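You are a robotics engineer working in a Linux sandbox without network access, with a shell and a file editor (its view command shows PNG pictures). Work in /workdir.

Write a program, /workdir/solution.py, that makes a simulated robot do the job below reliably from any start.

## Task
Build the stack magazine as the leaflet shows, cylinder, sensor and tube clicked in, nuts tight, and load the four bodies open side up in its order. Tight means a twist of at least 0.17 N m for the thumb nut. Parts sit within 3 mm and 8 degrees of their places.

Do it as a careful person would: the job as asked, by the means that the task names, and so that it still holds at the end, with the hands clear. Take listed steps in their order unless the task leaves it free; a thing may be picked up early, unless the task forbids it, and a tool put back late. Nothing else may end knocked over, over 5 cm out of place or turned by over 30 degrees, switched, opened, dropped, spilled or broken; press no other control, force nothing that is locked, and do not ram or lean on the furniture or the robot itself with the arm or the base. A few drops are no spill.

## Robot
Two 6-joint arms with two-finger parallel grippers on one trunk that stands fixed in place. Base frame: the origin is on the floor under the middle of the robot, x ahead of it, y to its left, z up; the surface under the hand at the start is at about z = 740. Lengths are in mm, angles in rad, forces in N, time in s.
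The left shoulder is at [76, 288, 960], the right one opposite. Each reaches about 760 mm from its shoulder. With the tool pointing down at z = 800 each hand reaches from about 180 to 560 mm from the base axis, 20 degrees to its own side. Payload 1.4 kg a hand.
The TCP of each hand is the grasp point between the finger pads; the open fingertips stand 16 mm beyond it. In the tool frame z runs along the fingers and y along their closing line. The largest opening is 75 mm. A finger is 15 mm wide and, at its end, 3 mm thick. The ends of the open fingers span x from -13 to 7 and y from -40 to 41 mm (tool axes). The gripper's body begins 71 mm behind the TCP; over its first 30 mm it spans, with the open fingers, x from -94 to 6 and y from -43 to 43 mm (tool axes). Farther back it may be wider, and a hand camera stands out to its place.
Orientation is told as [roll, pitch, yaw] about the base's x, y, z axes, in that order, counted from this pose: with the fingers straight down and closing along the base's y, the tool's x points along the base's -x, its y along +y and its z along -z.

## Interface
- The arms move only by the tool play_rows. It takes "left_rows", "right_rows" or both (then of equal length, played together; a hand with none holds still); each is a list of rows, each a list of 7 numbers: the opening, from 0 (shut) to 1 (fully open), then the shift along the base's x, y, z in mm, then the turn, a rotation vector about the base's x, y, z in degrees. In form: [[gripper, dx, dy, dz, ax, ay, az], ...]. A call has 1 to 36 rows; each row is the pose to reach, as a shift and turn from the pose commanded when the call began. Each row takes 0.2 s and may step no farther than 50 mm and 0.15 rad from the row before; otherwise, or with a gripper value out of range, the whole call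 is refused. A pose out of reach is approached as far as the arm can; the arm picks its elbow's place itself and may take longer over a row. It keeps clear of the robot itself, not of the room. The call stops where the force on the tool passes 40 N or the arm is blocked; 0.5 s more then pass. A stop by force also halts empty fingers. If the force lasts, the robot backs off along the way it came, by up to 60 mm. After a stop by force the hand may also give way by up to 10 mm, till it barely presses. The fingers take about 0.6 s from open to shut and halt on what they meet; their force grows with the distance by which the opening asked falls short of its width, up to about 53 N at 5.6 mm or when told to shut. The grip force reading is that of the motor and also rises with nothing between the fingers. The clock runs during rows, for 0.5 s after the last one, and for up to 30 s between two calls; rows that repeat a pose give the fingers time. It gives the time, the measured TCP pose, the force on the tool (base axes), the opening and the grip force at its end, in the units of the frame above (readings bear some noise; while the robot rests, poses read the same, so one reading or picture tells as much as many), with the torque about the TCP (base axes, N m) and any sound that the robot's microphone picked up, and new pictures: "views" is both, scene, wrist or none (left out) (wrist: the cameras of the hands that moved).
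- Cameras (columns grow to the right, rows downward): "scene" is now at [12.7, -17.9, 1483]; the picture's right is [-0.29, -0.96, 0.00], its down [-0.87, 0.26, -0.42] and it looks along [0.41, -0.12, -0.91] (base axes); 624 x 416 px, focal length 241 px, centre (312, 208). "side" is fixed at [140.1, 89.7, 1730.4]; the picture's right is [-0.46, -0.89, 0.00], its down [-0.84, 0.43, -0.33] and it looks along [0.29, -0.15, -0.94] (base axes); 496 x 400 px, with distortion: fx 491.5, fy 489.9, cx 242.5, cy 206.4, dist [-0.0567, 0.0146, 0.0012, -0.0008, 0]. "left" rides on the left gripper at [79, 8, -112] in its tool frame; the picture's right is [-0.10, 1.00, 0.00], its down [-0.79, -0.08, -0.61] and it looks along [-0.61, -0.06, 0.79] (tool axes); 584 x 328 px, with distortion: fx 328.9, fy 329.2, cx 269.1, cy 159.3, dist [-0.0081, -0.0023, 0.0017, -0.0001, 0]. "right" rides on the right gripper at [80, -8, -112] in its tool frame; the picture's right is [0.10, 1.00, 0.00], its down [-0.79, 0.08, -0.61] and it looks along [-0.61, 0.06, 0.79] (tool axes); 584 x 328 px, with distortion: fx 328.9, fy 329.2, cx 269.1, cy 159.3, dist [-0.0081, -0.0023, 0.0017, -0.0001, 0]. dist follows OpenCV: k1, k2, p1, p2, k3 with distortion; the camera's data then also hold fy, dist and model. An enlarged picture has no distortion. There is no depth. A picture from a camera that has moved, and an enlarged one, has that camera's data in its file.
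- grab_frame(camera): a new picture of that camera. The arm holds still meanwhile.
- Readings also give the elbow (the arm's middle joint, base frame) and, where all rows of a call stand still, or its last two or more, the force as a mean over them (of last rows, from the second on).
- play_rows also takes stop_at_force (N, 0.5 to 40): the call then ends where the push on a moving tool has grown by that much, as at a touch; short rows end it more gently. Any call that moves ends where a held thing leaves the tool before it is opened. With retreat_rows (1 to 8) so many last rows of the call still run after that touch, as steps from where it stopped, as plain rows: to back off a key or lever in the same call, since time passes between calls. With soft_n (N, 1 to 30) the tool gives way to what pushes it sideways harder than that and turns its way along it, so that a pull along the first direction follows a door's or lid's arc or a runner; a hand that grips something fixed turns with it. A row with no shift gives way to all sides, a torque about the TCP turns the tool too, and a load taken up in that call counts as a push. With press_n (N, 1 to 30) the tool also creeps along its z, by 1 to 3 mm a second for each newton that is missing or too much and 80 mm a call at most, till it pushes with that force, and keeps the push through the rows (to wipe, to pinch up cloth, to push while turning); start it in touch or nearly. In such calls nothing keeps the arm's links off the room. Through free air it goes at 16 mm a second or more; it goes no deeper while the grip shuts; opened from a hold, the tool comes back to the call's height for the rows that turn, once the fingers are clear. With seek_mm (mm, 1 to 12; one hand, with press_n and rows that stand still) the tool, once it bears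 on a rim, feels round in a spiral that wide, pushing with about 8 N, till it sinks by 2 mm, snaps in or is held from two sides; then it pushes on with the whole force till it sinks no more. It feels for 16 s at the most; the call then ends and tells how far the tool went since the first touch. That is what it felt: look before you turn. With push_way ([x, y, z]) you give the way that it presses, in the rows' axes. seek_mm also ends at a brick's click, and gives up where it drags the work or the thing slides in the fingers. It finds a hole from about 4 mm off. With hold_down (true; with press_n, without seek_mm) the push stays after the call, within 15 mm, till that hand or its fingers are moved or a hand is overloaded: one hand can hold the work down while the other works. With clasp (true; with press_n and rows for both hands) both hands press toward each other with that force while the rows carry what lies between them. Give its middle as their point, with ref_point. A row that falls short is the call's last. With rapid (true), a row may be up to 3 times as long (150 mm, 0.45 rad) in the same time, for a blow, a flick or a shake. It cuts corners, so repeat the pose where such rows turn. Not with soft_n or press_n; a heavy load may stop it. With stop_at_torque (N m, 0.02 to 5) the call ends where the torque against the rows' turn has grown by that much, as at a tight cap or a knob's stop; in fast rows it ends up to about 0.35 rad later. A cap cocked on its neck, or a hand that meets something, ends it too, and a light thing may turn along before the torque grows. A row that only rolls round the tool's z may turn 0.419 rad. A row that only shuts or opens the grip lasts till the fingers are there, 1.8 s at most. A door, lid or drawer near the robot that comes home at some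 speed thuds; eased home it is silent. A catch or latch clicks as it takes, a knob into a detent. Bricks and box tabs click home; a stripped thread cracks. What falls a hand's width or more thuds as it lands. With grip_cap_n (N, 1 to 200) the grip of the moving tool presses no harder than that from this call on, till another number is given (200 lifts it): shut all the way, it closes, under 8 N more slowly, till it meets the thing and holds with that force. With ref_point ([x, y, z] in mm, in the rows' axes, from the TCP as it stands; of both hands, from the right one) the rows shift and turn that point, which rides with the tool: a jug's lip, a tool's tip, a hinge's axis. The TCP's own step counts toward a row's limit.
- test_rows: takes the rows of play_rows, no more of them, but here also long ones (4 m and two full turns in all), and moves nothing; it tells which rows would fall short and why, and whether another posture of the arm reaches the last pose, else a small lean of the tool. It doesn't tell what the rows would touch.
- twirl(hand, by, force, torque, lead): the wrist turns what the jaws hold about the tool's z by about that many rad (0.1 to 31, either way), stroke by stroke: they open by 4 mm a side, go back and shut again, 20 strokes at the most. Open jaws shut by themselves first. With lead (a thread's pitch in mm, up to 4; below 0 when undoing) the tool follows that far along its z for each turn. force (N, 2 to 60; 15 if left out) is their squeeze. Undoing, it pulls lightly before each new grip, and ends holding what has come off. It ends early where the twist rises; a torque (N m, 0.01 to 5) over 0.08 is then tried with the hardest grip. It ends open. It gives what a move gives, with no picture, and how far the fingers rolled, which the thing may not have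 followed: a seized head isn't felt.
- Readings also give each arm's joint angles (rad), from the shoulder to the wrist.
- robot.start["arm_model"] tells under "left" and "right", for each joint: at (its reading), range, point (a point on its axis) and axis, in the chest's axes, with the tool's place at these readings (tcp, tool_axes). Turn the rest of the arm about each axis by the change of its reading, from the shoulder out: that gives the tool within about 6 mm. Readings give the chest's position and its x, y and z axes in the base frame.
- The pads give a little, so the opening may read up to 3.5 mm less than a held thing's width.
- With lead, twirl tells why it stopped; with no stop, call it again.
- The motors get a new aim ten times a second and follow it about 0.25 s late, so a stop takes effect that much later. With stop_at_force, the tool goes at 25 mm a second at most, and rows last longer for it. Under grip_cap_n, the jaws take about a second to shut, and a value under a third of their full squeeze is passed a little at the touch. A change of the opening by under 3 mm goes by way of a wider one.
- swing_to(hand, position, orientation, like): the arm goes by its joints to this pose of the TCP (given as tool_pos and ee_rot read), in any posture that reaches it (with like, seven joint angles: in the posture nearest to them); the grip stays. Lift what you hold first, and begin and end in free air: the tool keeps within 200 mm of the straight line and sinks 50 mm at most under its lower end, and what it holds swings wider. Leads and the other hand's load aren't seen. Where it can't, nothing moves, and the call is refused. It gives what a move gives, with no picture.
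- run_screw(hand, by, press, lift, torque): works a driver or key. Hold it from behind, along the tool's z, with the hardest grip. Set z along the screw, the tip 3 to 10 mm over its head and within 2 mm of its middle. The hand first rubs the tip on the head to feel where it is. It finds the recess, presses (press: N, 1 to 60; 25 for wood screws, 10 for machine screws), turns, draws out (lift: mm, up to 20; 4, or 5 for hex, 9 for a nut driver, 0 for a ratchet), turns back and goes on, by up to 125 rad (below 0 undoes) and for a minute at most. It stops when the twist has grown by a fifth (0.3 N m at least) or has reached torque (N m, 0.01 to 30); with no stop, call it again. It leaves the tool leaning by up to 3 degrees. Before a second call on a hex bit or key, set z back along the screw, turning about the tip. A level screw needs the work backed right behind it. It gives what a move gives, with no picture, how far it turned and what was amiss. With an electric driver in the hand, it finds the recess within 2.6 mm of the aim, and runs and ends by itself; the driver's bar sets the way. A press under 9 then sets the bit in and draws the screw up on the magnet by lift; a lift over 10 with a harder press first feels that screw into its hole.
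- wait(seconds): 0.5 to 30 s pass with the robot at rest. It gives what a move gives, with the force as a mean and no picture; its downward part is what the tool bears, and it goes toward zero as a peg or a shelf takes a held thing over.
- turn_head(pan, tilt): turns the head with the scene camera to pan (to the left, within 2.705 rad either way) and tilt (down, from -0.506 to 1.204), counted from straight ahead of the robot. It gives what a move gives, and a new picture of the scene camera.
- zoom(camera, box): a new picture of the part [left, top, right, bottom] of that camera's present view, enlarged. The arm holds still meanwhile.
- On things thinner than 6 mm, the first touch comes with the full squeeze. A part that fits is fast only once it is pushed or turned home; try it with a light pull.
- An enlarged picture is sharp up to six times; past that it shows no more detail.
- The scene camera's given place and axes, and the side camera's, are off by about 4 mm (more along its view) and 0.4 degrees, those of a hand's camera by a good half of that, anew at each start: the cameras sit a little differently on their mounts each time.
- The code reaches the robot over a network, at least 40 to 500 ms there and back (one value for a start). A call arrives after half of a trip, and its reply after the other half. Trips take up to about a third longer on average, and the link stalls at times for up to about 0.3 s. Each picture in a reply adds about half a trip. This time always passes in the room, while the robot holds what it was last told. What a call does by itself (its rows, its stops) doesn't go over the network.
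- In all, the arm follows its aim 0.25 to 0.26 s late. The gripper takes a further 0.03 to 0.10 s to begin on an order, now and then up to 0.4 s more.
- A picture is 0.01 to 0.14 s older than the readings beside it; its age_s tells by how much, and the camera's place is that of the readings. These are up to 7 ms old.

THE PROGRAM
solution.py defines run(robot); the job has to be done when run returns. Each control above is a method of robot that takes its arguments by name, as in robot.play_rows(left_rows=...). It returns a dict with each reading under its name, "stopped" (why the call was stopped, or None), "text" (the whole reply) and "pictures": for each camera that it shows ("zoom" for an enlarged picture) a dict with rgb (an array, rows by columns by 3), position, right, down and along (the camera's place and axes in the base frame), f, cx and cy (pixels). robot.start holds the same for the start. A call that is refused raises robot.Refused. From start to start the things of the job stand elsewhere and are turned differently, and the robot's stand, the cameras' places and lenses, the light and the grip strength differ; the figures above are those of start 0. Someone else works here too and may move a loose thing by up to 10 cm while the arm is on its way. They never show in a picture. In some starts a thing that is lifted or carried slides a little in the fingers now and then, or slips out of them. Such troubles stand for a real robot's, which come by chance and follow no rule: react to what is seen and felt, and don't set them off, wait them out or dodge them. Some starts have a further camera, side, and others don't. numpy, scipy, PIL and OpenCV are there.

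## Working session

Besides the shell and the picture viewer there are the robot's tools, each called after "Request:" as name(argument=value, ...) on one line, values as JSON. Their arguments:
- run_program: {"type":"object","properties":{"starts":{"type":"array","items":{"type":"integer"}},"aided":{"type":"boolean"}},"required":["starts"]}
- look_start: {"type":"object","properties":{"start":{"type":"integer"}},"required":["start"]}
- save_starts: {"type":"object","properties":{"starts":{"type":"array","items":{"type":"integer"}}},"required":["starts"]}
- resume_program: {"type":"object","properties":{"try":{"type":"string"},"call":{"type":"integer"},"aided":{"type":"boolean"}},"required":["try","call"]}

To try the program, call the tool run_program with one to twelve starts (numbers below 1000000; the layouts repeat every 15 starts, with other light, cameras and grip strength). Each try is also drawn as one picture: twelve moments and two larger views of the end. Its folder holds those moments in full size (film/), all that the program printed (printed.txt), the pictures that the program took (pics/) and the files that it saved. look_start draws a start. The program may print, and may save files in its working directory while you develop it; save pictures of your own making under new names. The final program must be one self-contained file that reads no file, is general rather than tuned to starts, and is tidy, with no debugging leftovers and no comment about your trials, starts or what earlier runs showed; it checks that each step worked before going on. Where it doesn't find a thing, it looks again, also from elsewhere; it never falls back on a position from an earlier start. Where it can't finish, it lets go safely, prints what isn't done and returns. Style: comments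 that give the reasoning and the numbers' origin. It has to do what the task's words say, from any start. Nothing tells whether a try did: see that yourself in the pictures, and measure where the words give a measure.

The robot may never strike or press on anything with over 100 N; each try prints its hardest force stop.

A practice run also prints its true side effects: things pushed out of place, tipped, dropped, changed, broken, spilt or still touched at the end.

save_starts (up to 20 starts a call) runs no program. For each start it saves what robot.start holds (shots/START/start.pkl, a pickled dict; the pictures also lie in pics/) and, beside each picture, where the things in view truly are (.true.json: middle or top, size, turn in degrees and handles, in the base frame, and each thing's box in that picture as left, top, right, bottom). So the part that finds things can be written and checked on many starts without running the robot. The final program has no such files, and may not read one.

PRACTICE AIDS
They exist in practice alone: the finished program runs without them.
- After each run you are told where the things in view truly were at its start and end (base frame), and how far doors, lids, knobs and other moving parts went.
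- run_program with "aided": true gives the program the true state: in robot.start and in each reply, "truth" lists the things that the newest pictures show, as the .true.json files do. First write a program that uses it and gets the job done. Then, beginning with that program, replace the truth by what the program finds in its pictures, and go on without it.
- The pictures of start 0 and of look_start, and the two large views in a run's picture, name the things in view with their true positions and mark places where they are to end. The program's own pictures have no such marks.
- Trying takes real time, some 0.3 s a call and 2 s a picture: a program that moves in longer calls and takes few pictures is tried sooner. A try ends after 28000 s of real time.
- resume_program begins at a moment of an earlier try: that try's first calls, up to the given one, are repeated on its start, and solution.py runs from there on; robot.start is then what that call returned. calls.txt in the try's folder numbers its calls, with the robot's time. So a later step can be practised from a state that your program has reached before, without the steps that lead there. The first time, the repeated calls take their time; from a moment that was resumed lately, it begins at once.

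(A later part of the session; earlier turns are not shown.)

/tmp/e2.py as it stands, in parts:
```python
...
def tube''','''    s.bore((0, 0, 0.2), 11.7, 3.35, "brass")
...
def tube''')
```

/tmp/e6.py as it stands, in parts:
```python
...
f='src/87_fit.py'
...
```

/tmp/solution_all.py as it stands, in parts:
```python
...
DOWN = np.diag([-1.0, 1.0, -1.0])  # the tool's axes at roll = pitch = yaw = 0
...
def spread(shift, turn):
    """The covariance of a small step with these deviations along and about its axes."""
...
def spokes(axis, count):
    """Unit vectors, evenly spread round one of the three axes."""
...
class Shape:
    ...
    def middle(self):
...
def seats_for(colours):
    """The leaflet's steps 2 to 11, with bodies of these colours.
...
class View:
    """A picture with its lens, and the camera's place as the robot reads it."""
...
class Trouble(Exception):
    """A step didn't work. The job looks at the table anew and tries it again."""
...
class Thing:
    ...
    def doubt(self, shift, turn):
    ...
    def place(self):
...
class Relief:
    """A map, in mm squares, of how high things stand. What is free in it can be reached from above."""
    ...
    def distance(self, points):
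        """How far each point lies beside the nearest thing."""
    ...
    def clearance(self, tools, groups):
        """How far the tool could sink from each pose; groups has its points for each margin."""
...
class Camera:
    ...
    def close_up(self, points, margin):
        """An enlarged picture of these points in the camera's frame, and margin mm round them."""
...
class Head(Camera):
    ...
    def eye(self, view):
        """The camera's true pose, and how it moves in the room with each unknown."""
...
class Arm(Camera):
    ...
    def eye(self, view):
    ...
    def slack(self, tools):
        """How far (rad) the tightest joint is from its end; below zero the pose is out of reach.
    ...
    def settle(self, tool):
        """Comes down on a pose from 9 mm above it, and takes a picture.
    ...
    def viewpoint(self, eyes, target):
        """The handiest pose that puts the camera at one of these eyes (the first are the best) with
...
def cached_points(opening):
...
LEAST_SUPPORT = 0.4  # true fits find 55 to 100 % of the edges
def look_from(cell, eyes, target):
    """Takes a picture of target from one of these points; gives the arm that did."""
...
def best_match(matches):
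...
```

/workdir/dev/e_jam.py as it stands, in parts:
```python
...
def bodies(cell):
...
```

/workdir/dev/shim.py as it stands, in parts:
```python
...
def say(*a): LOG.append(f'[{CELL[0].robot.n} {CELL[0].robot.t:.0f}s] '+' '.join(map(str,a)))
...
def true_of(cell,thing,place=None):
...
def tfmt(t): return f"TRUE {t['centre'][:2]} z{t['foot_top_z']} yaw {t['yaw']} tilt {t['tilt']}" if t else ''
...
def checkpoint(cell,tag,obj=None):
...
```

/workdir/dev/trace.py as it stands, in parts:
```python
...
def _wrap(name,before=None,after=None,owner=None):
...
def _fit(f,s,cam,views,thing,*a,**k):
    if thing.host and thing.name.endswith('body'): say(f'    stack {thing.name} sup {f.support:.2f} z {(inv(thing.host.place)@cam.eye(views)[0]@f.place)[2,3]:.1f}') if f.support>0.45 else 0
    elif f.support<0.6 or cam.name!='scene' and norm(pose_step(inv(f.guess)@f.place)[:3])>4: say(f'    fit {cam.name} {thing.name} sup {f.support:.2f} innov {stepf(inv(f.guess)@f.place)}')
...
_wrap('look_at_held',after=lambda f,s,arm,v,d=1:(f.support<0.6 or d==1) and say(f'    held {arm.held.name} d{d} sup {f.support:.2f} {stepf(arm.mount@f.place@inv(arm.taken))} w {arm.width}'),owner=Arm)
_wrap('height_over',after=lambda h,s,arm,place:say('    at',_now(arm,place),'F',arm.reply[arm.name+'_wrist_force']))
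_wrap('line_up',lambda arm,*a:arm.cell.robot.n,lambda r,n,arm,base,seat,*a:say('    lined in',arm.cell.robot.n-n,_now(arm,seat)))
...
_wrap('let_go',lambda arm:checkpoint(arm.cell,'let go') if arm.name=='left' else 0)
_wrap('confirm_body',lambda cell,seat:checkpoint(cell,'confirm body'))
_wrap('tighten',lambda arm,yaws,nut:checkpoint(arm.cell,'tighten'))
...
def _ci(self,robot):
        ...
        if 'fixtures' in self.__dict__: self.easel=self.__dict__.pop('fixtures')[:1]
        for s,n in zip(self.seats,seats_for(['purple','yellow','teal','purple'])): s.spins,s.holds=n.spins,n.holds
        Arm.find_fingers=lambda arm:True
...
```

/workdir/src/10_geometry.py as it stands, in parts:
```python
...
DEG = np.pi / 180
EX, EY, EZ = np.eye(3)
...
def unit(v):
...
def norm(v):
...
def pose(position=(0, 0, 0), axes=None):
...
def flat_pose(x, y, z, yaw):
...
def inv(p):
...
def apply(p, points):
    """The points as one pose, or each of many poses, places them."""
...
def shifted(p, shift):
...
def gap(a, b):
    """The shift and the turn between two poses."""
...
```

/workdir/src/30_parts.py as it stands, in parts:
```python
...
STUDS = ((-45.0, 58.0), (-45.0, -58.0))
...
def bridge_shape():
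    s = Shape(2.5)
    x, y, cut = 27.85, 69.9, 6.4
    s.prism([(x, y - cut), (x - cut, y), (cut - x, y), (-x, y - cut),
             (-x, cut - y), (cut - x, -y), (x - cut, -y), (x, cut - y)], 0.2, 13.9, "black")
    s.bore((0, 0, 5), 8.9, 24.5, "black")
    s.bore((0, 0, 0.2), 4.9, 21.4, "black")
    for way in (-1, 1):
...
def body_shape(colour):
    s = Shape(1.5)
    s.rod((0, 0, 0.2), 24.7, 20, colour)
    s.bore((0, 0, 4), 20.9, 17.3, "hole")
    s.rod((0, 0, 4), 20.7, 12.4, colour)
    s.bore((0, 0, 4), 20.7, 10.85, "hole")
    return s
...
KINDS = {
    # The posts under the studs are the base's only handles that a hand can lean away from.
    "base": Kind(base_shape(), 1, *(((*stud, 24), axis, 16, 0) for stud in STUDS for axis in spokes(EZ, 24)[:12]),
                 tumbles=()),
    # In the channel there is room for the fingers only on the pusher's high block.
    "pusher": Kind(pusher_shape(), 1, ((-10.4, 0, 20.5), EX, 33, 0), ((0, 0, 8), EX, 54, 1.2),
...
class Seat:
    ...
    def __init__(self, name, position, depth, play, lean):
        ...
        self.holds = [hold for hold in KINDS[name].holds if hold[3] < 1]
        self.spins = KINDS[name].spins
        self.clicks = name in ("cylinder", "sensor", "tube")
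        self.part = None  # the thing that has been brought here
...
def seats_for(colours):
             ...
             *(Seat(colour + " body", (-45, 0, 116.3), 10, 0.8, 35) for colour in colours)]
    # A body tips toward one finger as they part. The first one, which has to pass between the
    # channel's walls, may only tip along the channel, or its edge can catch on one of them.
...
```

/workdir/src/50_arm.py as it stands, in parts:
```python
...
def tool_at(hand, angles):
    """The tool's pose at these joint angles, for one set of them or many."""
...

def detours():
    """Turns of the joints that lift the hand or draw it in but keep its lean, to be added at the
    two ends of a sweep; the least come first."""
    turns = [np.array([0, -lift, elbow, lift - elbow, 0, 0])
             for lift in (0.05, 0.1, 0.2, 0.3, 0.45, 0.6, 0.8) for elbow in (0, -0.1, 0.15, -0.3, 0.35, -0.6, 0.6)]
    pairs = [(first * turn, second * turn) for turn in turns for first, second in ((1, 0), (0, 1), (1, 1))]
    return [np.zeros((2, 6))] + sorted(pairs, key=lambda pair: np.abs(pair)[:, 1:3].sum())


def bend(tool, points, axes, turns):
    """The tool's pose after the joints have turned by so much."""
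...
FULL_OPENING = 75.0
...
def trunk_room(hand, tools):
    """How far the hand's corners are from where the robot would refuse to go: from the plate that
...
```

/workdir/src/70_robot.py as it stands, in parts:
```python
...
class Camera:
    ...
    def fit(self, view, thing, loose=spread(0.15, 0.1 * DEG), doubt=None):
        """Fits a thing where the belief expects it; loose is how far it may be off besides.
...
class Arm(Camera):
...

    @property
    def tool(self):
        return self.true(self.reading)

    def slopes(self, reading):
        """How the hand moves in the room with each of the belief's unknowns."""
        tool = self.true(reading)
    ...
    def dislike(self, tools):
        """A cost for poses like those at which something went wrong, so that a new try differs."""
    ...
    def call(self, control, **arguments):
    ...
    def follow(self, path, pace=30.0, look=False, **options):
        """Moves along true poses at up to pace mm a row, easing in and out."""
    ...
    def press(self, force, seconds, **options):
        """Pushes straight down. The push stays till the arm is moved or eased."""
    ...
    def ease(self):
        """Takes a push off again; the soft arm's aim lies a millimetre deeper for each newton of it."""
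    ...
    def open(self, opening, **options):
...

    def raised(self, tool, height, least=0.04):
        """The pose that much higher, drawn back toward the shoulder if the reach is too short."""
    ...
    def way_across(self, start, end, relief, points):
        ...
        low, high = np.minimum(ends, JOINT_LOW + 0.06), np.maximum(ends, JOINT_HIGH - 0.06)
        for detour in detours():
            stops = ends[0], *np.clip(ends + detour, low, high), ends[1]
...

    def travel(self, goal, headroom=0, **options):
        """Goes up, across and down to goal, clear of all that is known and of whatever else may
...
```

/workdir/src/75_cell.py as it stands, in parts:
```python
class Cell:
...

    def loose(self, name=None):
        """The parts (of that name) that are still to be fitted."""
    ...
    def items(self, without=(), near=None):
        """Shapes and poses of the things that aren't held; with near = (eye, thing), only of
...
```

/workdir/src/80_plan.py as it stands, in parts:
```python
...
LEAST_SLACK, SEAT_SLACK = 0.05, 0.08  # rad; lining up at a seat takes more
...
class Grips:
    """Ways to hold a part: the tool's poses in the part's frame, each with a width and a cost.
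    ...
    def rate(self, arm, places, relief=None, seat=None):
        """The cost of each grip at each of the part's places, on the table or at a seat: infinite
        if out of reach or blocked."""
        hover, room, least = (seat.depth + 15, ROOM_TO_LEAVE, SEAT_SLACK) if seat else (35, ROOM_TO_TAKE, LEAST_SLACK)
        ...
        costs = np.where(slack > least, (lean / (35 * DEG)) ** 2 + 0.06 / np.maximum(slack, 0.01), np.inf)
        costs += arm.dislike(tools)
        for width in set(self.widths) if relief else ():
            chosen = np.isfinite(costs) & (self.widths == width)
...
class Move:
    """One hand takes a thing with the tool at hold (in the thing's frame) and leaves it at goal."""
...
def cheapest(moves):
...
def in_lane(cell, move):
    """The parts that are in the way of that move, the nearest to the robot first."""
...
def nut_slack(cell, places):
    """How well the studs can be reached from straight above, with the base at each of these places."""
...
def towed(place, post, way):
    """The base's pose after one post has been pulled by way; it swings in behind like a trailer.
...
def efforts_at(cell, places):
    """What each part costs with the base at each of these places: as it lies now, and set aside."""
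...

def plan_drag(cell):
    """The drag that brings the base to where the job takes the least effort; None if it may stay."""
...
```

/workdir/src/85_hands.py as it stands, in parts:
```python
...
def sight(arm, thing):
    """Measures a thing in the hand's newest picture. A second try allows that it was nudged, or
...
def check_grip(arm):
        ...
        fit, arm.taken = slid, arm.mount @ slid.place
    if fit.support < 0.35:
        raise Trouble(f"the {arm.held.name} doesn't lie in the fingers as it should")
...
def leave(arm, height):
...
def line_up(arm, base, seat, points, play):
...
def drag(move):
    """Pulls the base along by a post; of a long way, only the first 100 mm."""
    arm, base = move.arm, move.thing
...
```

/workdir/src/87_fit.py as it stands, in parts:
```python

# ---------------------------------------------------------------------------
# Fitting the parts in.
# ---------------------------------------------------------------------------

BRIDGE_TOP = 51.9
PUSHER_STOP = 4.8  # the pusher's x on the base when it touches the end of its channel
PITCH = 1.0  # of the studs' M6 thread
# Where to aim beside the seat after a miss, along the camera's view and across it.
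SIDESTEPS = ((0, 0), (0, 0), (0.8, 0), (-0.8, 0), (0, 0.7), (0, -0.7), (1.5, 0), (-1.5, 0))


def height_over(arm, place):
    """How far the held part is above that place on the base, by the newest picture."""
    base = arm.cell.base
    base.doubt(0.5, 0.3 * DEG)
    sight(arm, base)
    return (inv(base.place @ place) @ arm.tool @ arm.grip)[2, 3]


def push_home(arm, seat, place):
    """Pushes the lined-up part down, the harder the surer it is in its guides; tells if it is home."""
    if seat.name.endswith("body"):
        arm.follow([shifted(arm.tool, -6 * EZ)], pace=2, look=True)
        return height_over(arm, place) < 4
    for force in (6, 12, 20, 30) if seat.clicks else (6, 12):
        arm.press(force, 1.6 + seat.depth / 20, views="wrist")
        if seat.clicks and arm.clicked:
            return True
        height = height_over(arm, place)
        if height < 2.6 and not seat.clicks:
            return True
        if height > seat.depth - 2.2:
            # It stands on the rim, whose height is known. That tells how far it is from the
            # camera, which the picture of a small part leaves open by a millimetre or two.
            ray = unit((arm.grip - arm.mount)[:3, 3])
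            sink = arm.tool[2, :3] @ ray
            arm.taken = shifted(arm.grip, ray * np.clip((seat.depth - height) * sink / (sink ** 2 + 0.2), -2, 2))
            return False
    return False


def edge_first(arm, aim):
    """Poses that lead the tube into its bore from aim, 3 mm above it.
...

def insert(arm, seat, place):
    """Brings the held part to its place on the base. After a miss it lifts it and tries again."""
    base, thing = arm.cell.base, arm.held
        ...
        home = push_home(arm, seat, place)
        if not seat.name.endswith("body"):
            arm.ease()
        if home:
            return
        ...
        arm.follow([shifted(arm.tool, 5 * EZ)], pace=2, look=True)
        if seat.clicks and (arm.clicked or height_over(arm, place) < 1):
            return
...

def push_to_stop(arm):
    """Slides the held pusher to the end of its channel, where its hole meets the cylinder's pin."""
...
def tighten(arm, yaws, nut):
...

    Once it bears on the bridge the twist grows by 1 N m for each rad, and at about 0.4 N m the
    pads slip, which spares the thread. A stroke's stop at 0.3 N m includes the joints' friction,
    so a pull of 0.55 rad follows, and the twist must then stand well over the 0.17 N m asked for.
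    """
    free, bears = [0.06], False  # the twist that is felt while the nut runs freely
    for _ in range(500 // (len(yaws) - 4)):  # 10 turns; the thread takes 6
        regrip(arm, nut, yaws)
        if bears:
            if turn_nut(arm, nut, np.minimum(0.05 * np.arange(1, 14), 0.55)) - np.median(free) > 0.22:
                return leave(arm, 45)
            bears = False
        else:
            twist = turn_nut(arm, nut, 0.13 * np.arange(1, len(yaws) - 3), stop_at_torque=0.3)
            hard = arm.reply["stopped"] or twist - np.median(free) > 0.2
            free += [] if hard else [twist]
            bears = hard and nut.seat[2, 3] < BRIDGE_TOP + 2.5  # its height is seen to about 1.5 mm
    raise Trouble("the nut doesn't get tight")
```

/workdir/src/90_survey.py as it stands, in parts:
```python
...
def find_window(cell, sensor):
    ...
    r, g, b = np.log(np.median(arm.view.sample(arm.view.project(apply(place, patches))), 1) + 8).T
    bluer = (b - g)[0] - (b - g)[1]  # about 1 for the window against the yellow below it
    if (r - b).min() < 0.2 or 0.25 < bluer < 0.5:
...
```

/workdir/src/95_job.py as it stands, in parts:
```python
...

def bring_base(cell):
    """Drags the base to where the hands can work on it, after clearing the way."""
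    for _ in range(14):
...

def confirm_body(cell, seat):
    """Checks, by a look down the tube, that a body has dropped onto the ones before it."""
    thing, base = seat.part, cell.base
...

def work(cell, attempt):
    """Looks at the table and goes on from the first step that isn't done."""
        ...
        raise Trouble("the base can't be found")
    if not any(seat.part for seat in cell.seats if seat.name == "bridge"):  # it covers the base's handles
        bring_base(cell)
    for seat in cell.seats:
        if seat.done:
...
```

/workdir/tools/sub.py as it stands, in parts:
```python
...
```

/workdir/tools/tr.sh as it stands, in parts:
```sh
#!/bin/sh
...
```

```bash
cd /workdir; export OMP_NUM_THREADS=1; cat > /tmp/e.py <<'E'
exec(open('/workdir/tools/sub.py').read())
# window
cut('src/90_survey.py','    bluer = (b - g)','\0' if 0 else None,'''    redder = (r - g)[0] - (r - g)[1]  # 0.3 to 0.6 for the window against the yellow below it
    if (r - b).min() < 0.2 or 0.08 < abs(redder) < 0.16:
        raise Trouble("the sensor's window can't be made out")
    if (redder > 0.12) == (side > 0):
        sensor.rest = sensor.rest @ flat_pose(0, 0, 0, np.pi)
''')
# models
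sub('src/30_parts.py','x, y, cut = 27.85, 69.9, 6.4','x, y, cut = 27.65, 69.4, 6.4')
sub('src/30_parts.py','8.9, 24.5, "black"','8.9, 24.33, "black"')
sub('src/30_parts.py','4.9, 21.4, "black"','4.9, 21.23, "black"')
sub('src/30_parts.py','24.7, 20, colour','24.7, 19.7, colour')
sub('src/30_parts.py','20.9, 17.3, "hole"','20.9, 17.04, "hole"')
sub('src/30_parts.py','20.7, 12.4, colour','20.7, 12.21, colour')
sub('src/30_parts.py','20.7, 10.85, "hole"','20.7, 10.69, "hole"')
sub('src/30_parts.py','''        self.spins = KINDS[name].spins
''','''        self.spins = KINDS[name].spins  # the turns in which the part may come, and what each costs
        self.costs = np.zeros(len(self.spins))
''')
cut('src/30_parts.py','    # A body tips toward one finger',None,'''    # A body may tip toward one finger as they part. The first one, which has to pass between the
    # channel's walls, may only tip along the channel, or its edge can catch on one of them. The
    # next ones had better tip across it, so as not to knock the first one along.
    along = np.abs(seats[7].spins[:, 0, 1])
    seats[7].costs = np.where(along > 0.85, 0, np.inf)
    seats[8].costs = seats[9].costs = 1.5 * along ** 2
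    return seats
''')
sub('src/80_plan.py','''        costs += arm.dislike(tools)
''','''        costs += arm.dislike(tools) + (seat.costs[:, None] if seat else 0)
''')
sub('src/80_plan.py','''"""The cost of each grip at each of the part's places, on the table or at a seat: infinite
        if out of reach or blocked."""''','''"""The cost of each grip at each of the part's places, on the table or in a seat's turns:
        infinite if out of reach or blocked."""''')
# held parts
sub('src/85_hands.py','if fit.support < 0.35:','if fit.support < 0.22:  # in a dim picture, the faint edges of a nut are missed')
# detours
cut('src/50_arm.py','def detours():','def bend(','''def detours():
    """Turns of the joints that lift the hand, draw it in or swing it away from the wall but keep its
    lean, to be added at the two ends of a sweep; the least come first."""
    turns = [np.array([swing, -lift, elbow, lift - elbow, 0, 0]) for swing in (0, -0.1, -0.25)
             for lift in (0.05, 0.1, 0.2, 0.3, 0.45, 0.6, 0.8) for elbow in (0, -0.1, 0.15, -0.3, 0.35, -0.6, 0.6)]
    pairs = [(first * turn, second * turn) for turn in turns for first, second in ((1, 0), (0, 1), (1, 1))]
    return [np.zeros((2, 6))] + sorted(pairs, key=lambda pair: np.abs(pair)[:, :3].sum())


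''')
cut('src/70_robot.py','        for detour in detours():','    def travel(','''        best, spare = None, -12  # that much of the margin may be given up
        for detour in detours():
            stops = ends[0], *np.clip(ends + detour, low, high), ends[1]
            angles = np.vstack([np.linspace(a, b, int(np.abs(b - a).max() / 0.04) + 2) for a, b in zip(stops, stops[1:])])
            tools = pose(foot) @ tool_at(self.name, angles + zeros)
            room = np.minimum(trunk_room(self.name, tool_at(self.name, angles)),
                              self.cell.wall - 20 - apply(tools, points)[..., 1].max(-1))
            room = room.min() - min(0, room[0], room[-1])
            if room > spare and relief.clearance(tools, ((), (), points)).min() > 3:
                best, spare = tools, room
                if spare > -3:
                    break
        if best is None:
            raise Trouble(f"the {self.name} arm finds no free way")
        return best

''')
sub('src/70_robot.py','''    def raised(self''','''    def drop(self):
        """Lets the held thing fall. From a standstill and at full speed, both pads leave it at once."""
        self.held, self.opening = None, FULL_OPENING
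        self.call("play_rows", **{self.name + "_rows": [[opening] + [0.0] * 6 for opening in [0.0] * 5 + [1.0] * 2]})

    def raised(self''')
# drags
cut('src/80_plan.py','def plan_drag(cell):',None,'''def drags_by(cell, post, holds):
    """The drags by these holds at a post that leave the base well placed, each with the effort of
    the whole job; and the move that leaves it where it is, if that will do."""
    base = cell.base
    ways = np.array([(0, 0, 0), *itertools.product(range(-260, 121, 12), range(-300, 301, 15), [0])], float)
    ways = ways[ways @ base.place[:3, :3] @ (*post, 0) >= 0]  # a trailer can't be pushed
    places = np.array([towed(base.place, post, way) for way in ways])
    corners, fixtures = apply(places, base.shape.corners), Relief(cell.fixtures)
    room = np.minimum(corners[..., 0].min(1) - cell.table_front, fixtures.distance(corners).min(1) - 60)
    # Less is asked of the place where it stands than of one to aim at, as a drag ends a little off.
    spare = np.where(ways.any(1), 1, 0)
    good = room > -20 + 22 * spare
    if not all(seat.done for seat in cell.seats if seat.name == "nut"):
        good &= nut_slack(cell, places) > SEAT_SLACK + 0.01 + 0.04 * spare
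    ways, places = ways[good], places[good]
    efforts = efforts_at(cell, places)
    if good[0]:
        yield Move(None, base, None, 0, base.place, sum(e[0][0] for e in efforts.values()) - 2)
    grips = Grips(holds, rises=(0,))
    relief = Relief([(t.shape, t.place) for t in cell.things if t not in cell.loose()] + cell.fixtures)
    for arm in cell.arms:
        costs = grips.rate(arm, base.place, relief) + grips.rate(arm, places)
        for k in np.flatnonzero(np.isfinite(costs.min(1)) & ways.any(1)):
            grip = costs[k].argmin()
            move = Move(arm, base, grips.tools[grip], grips.widths[grip], places[k], costs[k, grip])
            count = int(norm(ways[k]) / 20) + 1
            move.path = [towed(base.place, post, ways[k] * step / count) for step in range(count + 1)]
            aside = in_lane(cell, move)
            move.cost += norm(ways[k]) / 100 + sum(e[t in aside][k] for t, e in efforts.items())
            room = fixtures.distance(apply(move.path, base.shape.corners)).min(1)
            if room.min() > min(35, room[0] - 3):  # its far corner swings out toward the leaflet
                yield move


def plan_drag(cell):
    """The drag that brings the base to where the job takes the least effort; None if it had best stay."""
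    base = cell.base
    handles = [(post, [hold for hold in base.kind.holds if hold[0][:2] == post])
               for post in sorted(STUDS, key=lambda post: apply(base.place, (*post, 0))[0])]
    if any(seat.part for seat in cell.seats if seat.name == "bridge"):  # it covers the posts, and doesn't swing
        handles = [((0, 0), [((-45, y, 46), EX, 56, 0) for y in (-38, 0, 38)])]
    for post, holds in handles:
        move = cheapest(drags_by(cell, post, holds))
        if move and move.cost < np.inf:
            return move if move.arm else None
    return None
''')
sub('src/95_job.py','''    if not any(seat.part for seat in cell.seats if seat.name == "bridge"):  # it covers the base's handles
        bring_base(cell)
''','''    bring_base(cell)
''')
sub('src/85_hands.py','"""Pulls the base along by a post; of a long way','"""Pulls the base along; of a long way')
# nut
cut('src/87_fit.py','    Once it bears on the bridge the twist',None,'''    Once it bears on the bridge the twist grows by 1 N m for each rad, and at about 0.4 N m the
    pads slip or the loose base turns along, which spares the thread. A stroke's stop at 0.3 N m
    includes the joints' friction, so a pull of 0.55 rad follows, and the twist must then stand well
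    over the 0.17 N m asked for. Where that friction hides some of it, a second stroke that is
    stopped at once bears the first one out.
    """
    free, bears, pulls = [0.06], False, 0  # free: the twist that is felt while the nut runs freely
    for _ in range(560 // (len(yaws) - 4)):  # 11 turns; the thread takes 6
        regrip(arm, nut, yaws)
        if bears:
            twist = turn_nut(arm, nut, np.minimum(0.05 * np.arange(1, 14), 0.55)) - np.median(free)
            if twist > (0.1 if pulls else 0.22):
                return leave(arm, 45)
            bears, pulls = False, pulls + 1
        else:
            start = arm.tool
            twist = turn_nut(arm, nut, 0.13 * np.arange(1, len(yaws) - 3), stop_at_torque=0.3)
            hard = arm.reply["stopped"] or twist - np.median(free) > 0.2
            free += [] if hard else [twist]
            bears = hard and nut.seat[2, 3] < BRIDGE_TOP + 3.5  # the picture puts it up to 2.5 mm too high
            pulls *= bool(arm.reply["stopped"] and gap(start, arm.tool)[1] < 0.7)
    raise Trouble("the nut doesn't get tight")
''')
# bodies
cut('src/87_fit.py','def height_over(','def edge_first(','''def miss_of(arm, place):
    """How far the held part is from that place on the base, in the base's axes, by the newest picture."""
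    base = arm.cell.base
    base.doubt(0.5, 0.3 * DEG)
    sight(arm, base)
    return (inv(base.place) @ arm.tool @ arm.grip - place)[:3, 3]


def push_home(arm, seat, place):
    """Pushes the lined-up part down, the harder the surer it is in its guides; tells if it is home."""
    for force in (6, 12, 20, 30) if seat.clicks else (6, 12):
        arm.press(force, 1.6 + seat.depth / 20, views="wrist")
        if seat.clicks and arm.clicked:
            return True
        height = miss_of(arm, place)[2]
        if height < 2.6 and not seat.clicks:
            return True
        if height > seat.depth - 2.2:
            # It stands on the rim, whose height is known. That tells how far it is from the
            # camera, which the picture of a small part leaves open by a millimetre or two.
            ray = unit((arm.grip - arm.mount)[:3, 3])
            sink = arm.tool[2, :3] @ ray
            arm.taken = shifted(arm.grip, ray * np.clip((seat.depth - height) * sink / (sink ** 2 + 0.2), -2, 2))
            return False
    return False


''')
sub('src/87_fit.py','''        if not seat.name.endswith("body"):
            arm.ease()
''','''        arm.ease()
''')
sub('src/87_fit.py','height_over(arm, place) < 1','miss_of(arm, place)[2] < 1')
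sub('src/87_fit.py','''def push_to_stop(arm):''','''def drop_in(arm, seat, place):
    """Lowers the held body 10 mm into the tube, which is as far as the fingers allow, and lets it fall.

    The first one has to pass between the channel's walls, with 1.3 mm a side to spare. It is tried
    anew, with less and less strictness, till it hangs right over their middle.
    """
    base = arm.cell.base
    arm.travel(base.place @ shifted(place, (seat.depth + 12) * EZ) @ inv(arm.grip), look=True)
    for attempt in range(8):
        check_grip(arm)
        sight(arm, base)
        aim = line_up(arm, base, shifted(place, (seat.depth + 3) * EZ), np.zeros((1, 3)), seat.play)
        arm.follow([aim, shifted(aim, -(seat.depth + 3) * EZ)], pace=1.5, look=True)
        allowed = (4, 4, 4) if arm.cell.stack else (1.2 + 0.2 * attempt, 0.35 + 0.1 * attempt, 4)
        if (np.abs(miss_of(arm, place)) < allowed).all():
            return arm.drop()
        arm.follow([shifted(aim, 5 * EZ)], pace=3, look=True)
    raise Trouble(f"the {arm.held.name} doesn't go into the tube")


def push_to_stop(arm):''')
sub('src/75_cell.py','''    def loose(self''','''    @property
    def stack(self):
        """The bodies that have been dropped into the tube."""
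        return [seat.part for seat in self.seats if seat.part and seat.name.endswith("body")]

    def loose(self''')
sub('src/95_job.py','''            insert(arm, seat, place)
''','''            (drop_in if seat.name.endswith("body") else insert)(arm, seat, place)
''')
E
python3 /tmp/e.py; cat src/10_geometry.py | grep -n "^def " ; grep -n "def beside\|def outline_of\|def spokes" -A8 src/*.py | head -50
```

```text
19:def unit(v):
23:def norm(v):
27:def wrap(angle, period=2 * np.pi):
31:def rot(vector):
35:def rotvec(matrix):
39:def pose(position=(0, 0, 0), axes=None):
47:def flat_pose(x, y, z, yaw):
52:def inv(p):
56:def apply(p, points):
63:def shifted(p, shift):
67:def yaw_of(p):
71:def tilt_of(p):
75:def step_pose(step):
80:def pose_step(p):
84:def gap(a, b):
90:def skew(v):
94:def adjoint(p):
102:def between(a, b, share):
107:def outline_of(points):
112:def beside(outline, points):
118:def spread(shift, turn):
src/10_geometry.py:107:def outline_of(points):
src/10_geometry.py-108-    """The convex outline of points, seen from above."""
src/10_geometry.py-109-    return cv2.convexHull(np.float32(points[:, :2]))[:, 0]
src/10_geometry.py-110-
src/10_geometry.py-111-
src/10_geometry.py:112:def beside(outline, points):
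src/10_geometry.py-113-    """How far the nearest of the points lies outside a convex outline; below zero it is inside."""
src/10_geometry.py-114-    outward = unit(np.roll(outline, -1, 0) - outline)[:, ::-1] * [1, -1]
src/10_geometry.py-115-    return (points[:, :2] @ outward.T - (outward * outline).sum(1)).max(1).min()
src/10_geometry.py-116-
src/10_geometry.py-117-
src/10_geometry.py-118-def spread(shift, turn):
src/10_geometry.py-119-    """The covariance of a small step with these deviations along and about its axes."""
src/10_geometry.py-120-    return np.diag(np.r_[np.ones(3) * shift, np.ones(3) * turn] ** 2)
--
src/20_shapes.py:63:def spokes(axis, count):
src/20_shapes.py-64-    """Unit vectors, evenly spread round one of the three axes."""
src/20_shapes.py-65-    angle = np.arange(count)[:, None] * 2 * np.pi / count
src/20_shapes.py-66-    first = np.roll(axis, 1)
src/20_shapes.py-67-    return np.cos(angle) * first + np.sin(angle) * np.cross(axis, first)
src/20_shapes.py-68-
src/20_shapes.py-69-
src/20_shapes.py-70-def round_solid(start, axis, length, radius, material):
src/20_shapes.py-71-    start = np.array(start, float)
```

```bash
cd /workdir; export OMP_NUM_THREADS=1; cat > /tmp/e.py <<'E'
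exec(open('/workdir/tools/sub.py').read())
cut('src/87_fit.py','def drop_in(','def push_to_stop','')
cut('src/95_job.py','def confirm_body(','def work(','')
open('/workdir/src/88_stack.py','w').write('''

# ---------------------------------------------------------------------------
# Loading the bodies.
# ---------------------------------------------------------------------------

STACK_FOOT = pose((-45, 0, 12.5))  # on the channel's floor, under the tube
BRIDGE_EDGE, BRIDGE_BOTTOM = -73.0, 38.0  # the bridge's x toward the channel's open end, and its z


def drop_in(arm, seat, place):
    """Lowers the held body 10 mm into the tube, which is as far as the fingers allow, and lets it fall.

    The first one has to pass between the channel's walls, with 1.3 mm a side to spare. It is tried
    anew, with less and less strictness, till it hangs right over their middle.
    """
    base, drift = arm.cell.base, np.zeros(3)
    arm.travel(base.place @ shifted(place, (seat.depth + 12) * EZ) @ inv(arm.grip), look=True)
    for attempt in range(8):
        check_grip(arm)
        sight(arm, base)
        aim = line_up(arm, base, shifted(place, (seat.depth + 3) * EZ), np.zeros((1, 3)), seat.play)
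        arm.follow([aim, shifted(aim, -(seat.depth + 3) * EZ - base.place[:3, :3] @ drift)], pace=1.5, look=True)
        miss = miss_of(arm, place)
        if (np.abs(miss) < ((4, 4, 4) if arm.cell.stack else (1.2 + 0.2 * attempt, 0.35 + 0.1 * attempt, 4))).all():
            return arm.drop()
        drift[:2] += np.clip(miss[:2], -1, 1) / (attempt + 2)
        arm.follow([shifted(aim, 5 * EZ)], pace=3, look=True)
    raise Trouble(f"the {arm.held.name} doesn't go into the tube")


def find_body(arm, body, guesses, shift):
    """Measures a body in a close picture, trying each of these poses on the base, which may be off
    by shift. Gives the support of the best fit, and the body's position on the base by it."""
    base, seat = body.host, body.seat
    sight(arm, base)
    view = arm.close_up(apply(inv(arm.eye(arm.view)[0]) @ base.place @ guesses[0], body.shape.corners), 14)
    found = []
    for body.seat in guesses:
        fit = arm.fit(view, body, spread(shift, 1 * DEG), doubt=5)
        found.append((fit.support, (inv(base.place) @ arm.eye(view)[0] @ fit.place)[:3, 3]))
    body.seat = seat
    return best_match(found)


def confirm_top(cell):
    """Checks, by a look down the tube, that the newest body has dropped onto the ones before it.
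    Its size in the picture tells how high it is."""
    body, below = cell.stack[-1], len(cell.stack) - 1
    body.seat = shifted(STACK_FOOT, 25 * below * EZ)
    guesses = [shifted(body.seat, height * EZ) for height in range(0, 105 - 25 * below, 12)][::-1]
    for _ in range(3):
        rim = apply(cell.base.place @ STACK_FOOT, 114 * EZ)
        arm = look_from(cell, rim + np.array([(0, 0, 0), *(10 * spokes(EZ, 8)), *(20 * spokes(EZ, 8))]) + 170 * EZ, rim)
        support, position = find_body(arm, body, guesses, (1.5, 1.5, 5))
        if support > LEAST_SUPPORT and abs(position[2] - body.seat[2, 3]) < 8:
            return
        arm.mishaps.append(arm.tool)
    raise Trouble(f"the {body.name} isn't seen on the stack")


def find_lowest(cell):
    """Measures the lowest body, by a look under the bridge from the channel's open end. Gives how
    far it lies from the tube's axis toward that end."""
    base, body = cell.base, cell.stack[0]
    eyes = [(-65 - far * np.cos(angle * DEG), far * np.sin(angle * DEG), 185)
            for angle in (0, -15, 15, -30, 30, -45) for far in (150, 120, 190)]
    for _ in range(3):
        arm = look_from(cell, apply(base.place, eyes), apply(base.place, (-65, 0, 20)))
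        support, position = find_body(arm, body, [shifted(STACK_FOOT, -out * EX) for out in (0, 6, 12)], (3, 0.7, 0.3))
        if support > LEAST_SUPPORT:
            body.seat = pose((*position[:2], STACK_FOOT[2, 3]))
            return STACK_FOOT[0, 3] - position[0]
        arm.mishaps.append(arm.tool)
    raise Trouble(f"the {body.name} isn't seen on the channel's floor")


def poke(cell):
    """The arm, and its tool's pose on the base, whose shut fingers best reach under the bridge to
    touch a body that stands in its place."""
    angles = list(itertools.product(range(-30, 31, 15), range(-60, -29, 5), range(0, 360, 15)))
    tools = np.array([pose(axes=axes @ DOWN) for axes in Rotation.from_euler("ZYZ", angles, degrees=True).as_matrix()])
    groups, tips = cached_points(0), apply(tools, cached_points(0)[0])
    middle = apply(tools, (0, 0, 16))
    tips -= middle[:, None]
    ahead = (tips[..., 0] + np.sqrt(np.maximum(20 ** 2 - tips[..., 1] ** 2, 0))).max(1)
    tools[:, :3, 3] = STACK_FOOT[:3, 3] - middle - np.outer(ahead, EX) + np.outer(4 - tips[..., 2].min(1), EZ)
    x, _, z = np.moveaxis(apply(tools, np.vstack(groups)), -1, 0)
    room = np.maximum(BRIDGE_EDGE - x, BRIDGE_BOTTOM - z).min(1)
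    ends, starts = cell.base.place @ tools, cell.base.place @ pose(-18 * EX) @ tools
    free = (cell.relief().clearance(starts, groups) > 0) & (room > 0.5)
    costs = [np.where(free & (np.minimum(arm.slack(ends), arm.slack(starts)) > SEAT_SLACK),
                      arm.dislike(starts) + 0.06 / np.abs(arm.slack(ends)) - np.minimum(room, 4) / 4, np.inf)
             for arm in cell.arms]
    if np.min(costs) == np.inf:
        raise Trouble("no hand gets under the bridge")
    hand, best = np.unravel_index(np.argmin(costs), np.shape(costs))
    return cell.arms[hand], tools[best]


def centre_lowest(cell):
    """Nothing holds the lowest body toward the channel's open end, and its fall may have sent it
    some way there. If so, it is pushed back under the tube."""
    base = cell.base
    for _ in range(4):
        if find_lowest(cell) < 2:
            return
        arm, end = poke(cell)
        start, arm.opening = pose(-18 * EX) @ end, 0
        arm.travel(arm.raised(base.place @ start, 25), look=True)
        sight(arm, base)
        arm.settle(shifted(base.place @ start, 6 * EZ))
        sight(arm, base)
        arm.follow([base.place @ start, base.place @ end], pace=1.5)
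        arm.follow([base.place @ start, arm.raised(base.place @ start, 40)], pace=6)
    raise Trouble("the lowest body doesn't get under the tube")
''')
sub('src/95_job.py','''            confirm_body(cell, seat)
''','''            if len(cell.stack) > 1:
                confirm_top(cell)
            if len(cell.stack) in (1, 4):
                centre_lowest(cell)
''')
sub('dev/trace.py',"_wrap('height_over',after=lambda h,s,arm,place:","_wrap('miss_of',after=lambda h,s,arm,place:")
sub('dev/trace.py',"_wrap('confirm_body',lambda cell,seat:checkpoint(cell,'confirm body'))","""_wrap('confirm_top',lambda cell:checkpoint(cell,'confirm body'))
_wrap('centre_lowest',lambda cell:checkpoint(cell,'centre'))
_wrap('find_body',after=lambda r,s,arm,body,*a:say('  body',f'{r[0]:.2f}',r[1],'base',fmt(body.host.place),tfmt(true_of(arm.cell,body))))
_wrap('poke',after=lambda r,s,cell:say('  poke',r[0].name,stepf(r[1])))""")
sub('dev/trace.py',"if thing.host and thing.name.endswith('body'): say(f'    stack {thing.name} sup {f.support:.2f} z {(inv(thing.host.place)@cam.eye(views)[0]@f.place)[2,3]:.1f}') if f.support>0.45 else 0","if thing.host and thing.name.endswith('body'): pass")
sub('dev/trace.py',"s.spins,s.holds=n.spins,n.holds","s.spins,s.holds,s.costs=n.spins,n.holds,n.costs")
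E
python3 /tmp/e.py; cat > /tmp/t.py <<'E'
exec(open('/workdir/tools/lib.py').read())
import time
def fix(cell):
    for s,n in zip(cell.seats,seats_for(['purple','yellow','teal','purple'])): s.spins,s.holds,s.costs=n.spins,n.holds,n.costs
for s in (58,59,60,61,62,63,64,65,68,69):
    start,log,marks=_opened(f'039_start{s}'); c=min(k for k in marks if marks[k][0]=='confirm body'); cell=cell_at(start,marks,c); fix(cell)
    for a in cell.arms: a.view=View(start['pictures'][a.name])
    t=time.time()
    try:
        arm,tool=poke(cell); x,_,z=apply(tool,np.vstack(cached_points(0))).T
        msg=f'{arm.name} z {tool[:3,2]} x {tool[:3,0]} room {np.maximum(BRIDGE_EDGE-x,BRIDGE_BOTTOM-z).min():.1f} slack {arm.slack(cell.base.place@tool):.2f}'
    except Trouble as e: msg=e
    eyes = [(-65 - far * np.cos(angle * DEG), far * np.sin(angle * DEG), 185) for angle in (0, -15, 15, -30, 30, -45) for far in (150, 120, 190)]
    v=[a.viewpoint(apply(cell.base.place,eyes),apply(cell.base.place,(-65,0,20))) for a in cell.arms]
    print(s,fmt(cell.base.place),msg,[(round(c,1),apply(inv(cell.base.place)@t,cell.arms[0].mount[:3,3]).round()) for t,c in v],round(time.time()-t,1))
for s in (67,):
    start,log,marks=_opened(f'039_start{s}'); print([(k,m[0]) for k,m in marks.items()]); cell=cell_at(start,marks,999); fix(cell)
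    t=time.time(); m=plan_drag(cell); print(fmt(cell.base.place),m and (m.arm.name,fmt(m.goal),m.cost,m.width),time.time()-t)
E
python3 /tmp/t.py; tools/tr.sh 039_start67 100 400 | tail -30
```

```text
101 323s] lined in 2 [-0.4 0.2 -0.6] [-0.1 0.2 0.2]
103 328s] ~ snap 
104 330s] eased [-2.9, 1.4, 3.2]
106 333s] seated [-0.1 -0.6 1.1] [0.3 -0.3 0.4] 0.84 TRUE [377.0, 110.0] z [748.0, 790.0] yaw -53.0 tilt 0
106 333s] ===== bridge:l lean 0/0 w56 cost 0.2 from [503. 268.] to [366. 38.] -54
109 340s] took bridge in 3 w 55.9 gf 50.6
111 344s] held bridge d1 sup 0.90 [0.8 -0. -0. ] [0.1 0.2 -0.1] w 55.9
111 344s] fit left base sup 0.07 innov [0.3 1.9 0.5] [0.1 -0.1 0.1]
111 344s] fit left base sup 0.05 innov [11. 0.8 3.7] [0. -0.1 -3.4]
111 344s] !!!!! TROUBLE the base isn't where it was expected < run work fill insert sight
112 351s] set aside bridge
129 380s] inspect bridge [325.8 179.7 740. ] yaw 119.4 tilt 0.0 TRUE [333.0, 181.0] z [740.0, 754.0] yaw 120.0 tilt 0
129 380s] !!!!! TROUBLE there is no way to bring the base within reach < run work bring_base new plan_drag
142 389s] !!!!! TROUBLE there is no way to bring the base within reach < run work bring_base new plan_drag
152 401s] !!!!! TROUBLE there is no way to bring the base within reach < run work bring_base new plan_drag
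162 412s] !!!!! TROUBLE there is no way to bring the base within reach < run work bring_base new plan_drag
172 423s] !!!!! TROUBLE there is no way to bring the base within reach < run work bring_base new plan_dragTraceback (most recent call last):
  File "/tmp/t.py", line 10, in <module>
    arm,tool=poke(cell); x,_,z=apply(tool,np.vstack(cached_points(0))).T
             ~~~~^^^^^^
  File "solution_all", line 2064, in poke
ValueError: operands could not be broadcast together with shapes (840,312,3) (840,1,840,3) (840,312,3) 
```

```bash
cd /workdir; export OMP_NUM_THREADS=1; sed -n 52,62p src/10_geometry.py; python3 - <<'E'
exec(open('/workdir/tools/sub.py').read())
sub('src/88_stack.py','''    middle = apply(tools, (0, 0, 16))
''','''    middle = 16 * tools[:, :3, 2]  # of the fingers' ends
''')
E
python3 /tmp/t.py
```

```text
def inv(p):
    return pose(-p[:3, :3].T @ p[:3, 3], p[:3, :3].T)


def apply(p, points):
    """The points as one pose, or each of many poses, places them."""
    p = np.asarray(p)
    shift = p[:3, 3] if p.ndim == 2 else p[..., None, :3, 3]
    return np.asarray(points, float) @ np.swapaxes(p[..., :3, :3], -1, -2) + shift


58 [397.8  16.9 740. ] yaw 78.8 tilt 0.0 right z [ 0.77 -0.   -0.64] x [0. 1. 0.] room 3.9 slack 0.46 [(np.float64(6.9), array([-230.,   95.,  185.])), (np.float64(2.0), array([-200.,    4.,  191.]))] 0.4
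59 [387.1  33.  740. ] yaw 62.6 tilt 0.0 right z [ 0.77 -0.   -0.64] x [0. 1. 0.] room 3.9 slack 0.23 [(np.float64(5.7), array([-195.,   75.,  185.])), (np.float64(2.5), array([-212.,  -70.,  179.]))] 0.4
60 [418.1   7.2 740. ] yaw -63.1 tilt 0.0 left z [ 0.66  0.38 -0.64] x [ 0.5  -0.87 -0.  ] room 3.1 slack 0.35 [(np.float64(2.4), array([-215.,   -0.,  185.])), (np.float64(6.6), array([-211., -124.,  189.]))] 0.4
61 [409.3  82.5 740. ] yaw 55.1 tilt 0.0 right z [ 0.77 -0.   -0.64] x [0. 1. 0.] room 3.9 slack 0.28 [(np.float64(4.8), array([-215.,   -0.,  185.])), (np.float64(2.5), array([-194.,  -25.,  182.]))] 0.4
62 [451.4 -53.4 740. ] yaw 79.3 tilt 0.0 right z [ 0.77 -0.   -0.64] x [0. 1. 0.] room 3.9 slack 0.73 [(inf, array([-215.,    0.,  185.])), (np.float64(2.8), array([-202.,   11.,  190.]))] 0.4
63 [433.8   6.1 740. ] yaw -34.6 tilt 0.0 left z [ 0.77 -0.   -0.64] x [0. 1. 0.] room 3.9 slack 0.29 [(np.float64(3.1), array([-255.,    0.,  185.])), (np.float64(2.3), array([-223.,  -27.,  186.]))] 0.7
64 [450.3  82.4 740. ] yaw -91.5 tilt 0.0 left z [ 0.74  0.2  -0.64] x [ 0.26 -0.97 -0.  ] room 3.1 slack 0.72 [(np.float64(2.1), array([-215.,   -0.,  185.])), (inf, array([-231.,   -0.,  177.]))] 0.3
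65 [453.1  -2.4 740. ] yaw -59.6 tilt 0.0 left z [ 0.66  0.38 -0.64] x [ 0.5  -0.87 -0.  ] room 3.1 slack 0.52 [(np.float64(2.9), array([-255.,   -0.,  185.])), (np.float64(3.0), array([-206.,  -22.,  187.]))] 0.4
68 [434.4  -2.5 740. ] yaw -53.4 tilt 0.0 left z [ 0.77 -0.   -0.64] x [0. 1. 0.] room 3.9 slack 0.24 [(np.float64(2.9), array([-185.,    0.,  185.])), (np.float64(3.1), array([-194.,  -59.,  179.]))] 0.5
69 [470.7 -22.2 740. ] yaw -13.5 tilt 0.0 left z [ 0.77 -0.   -0.64] x [0. 1. 0.] room 3.9 slack 0.40 [(np.float64(3.8), array([-215.,   -0.,  185.])), (np.float64(2.0), array([-206.,   10.,  193.]))] 0.4
[(19, 'plan drag'), (20, 'let go'), (34, 'plan drag'), (44, 'plan drag'), (53, 'plan drag'), (61, 'plan pusher'), (76, 'plan cylinder'), (93, 'plan sensor'), (106, 'plan bridge'), (111, 'let go'), (129, 'let go'), (142, 'let go'), (152, 'let go'), (162, 'let go'), (172, 'let go')]
[335.8 -57.3 740. ] yaw -27.8 tilt 0.0 ('right', '[ 344.9 -225.3  740. ] yaw 47.2 tilt 0.0', np.float64(23.56609474161694), np.int64(16)) 0.9476373195648193
```

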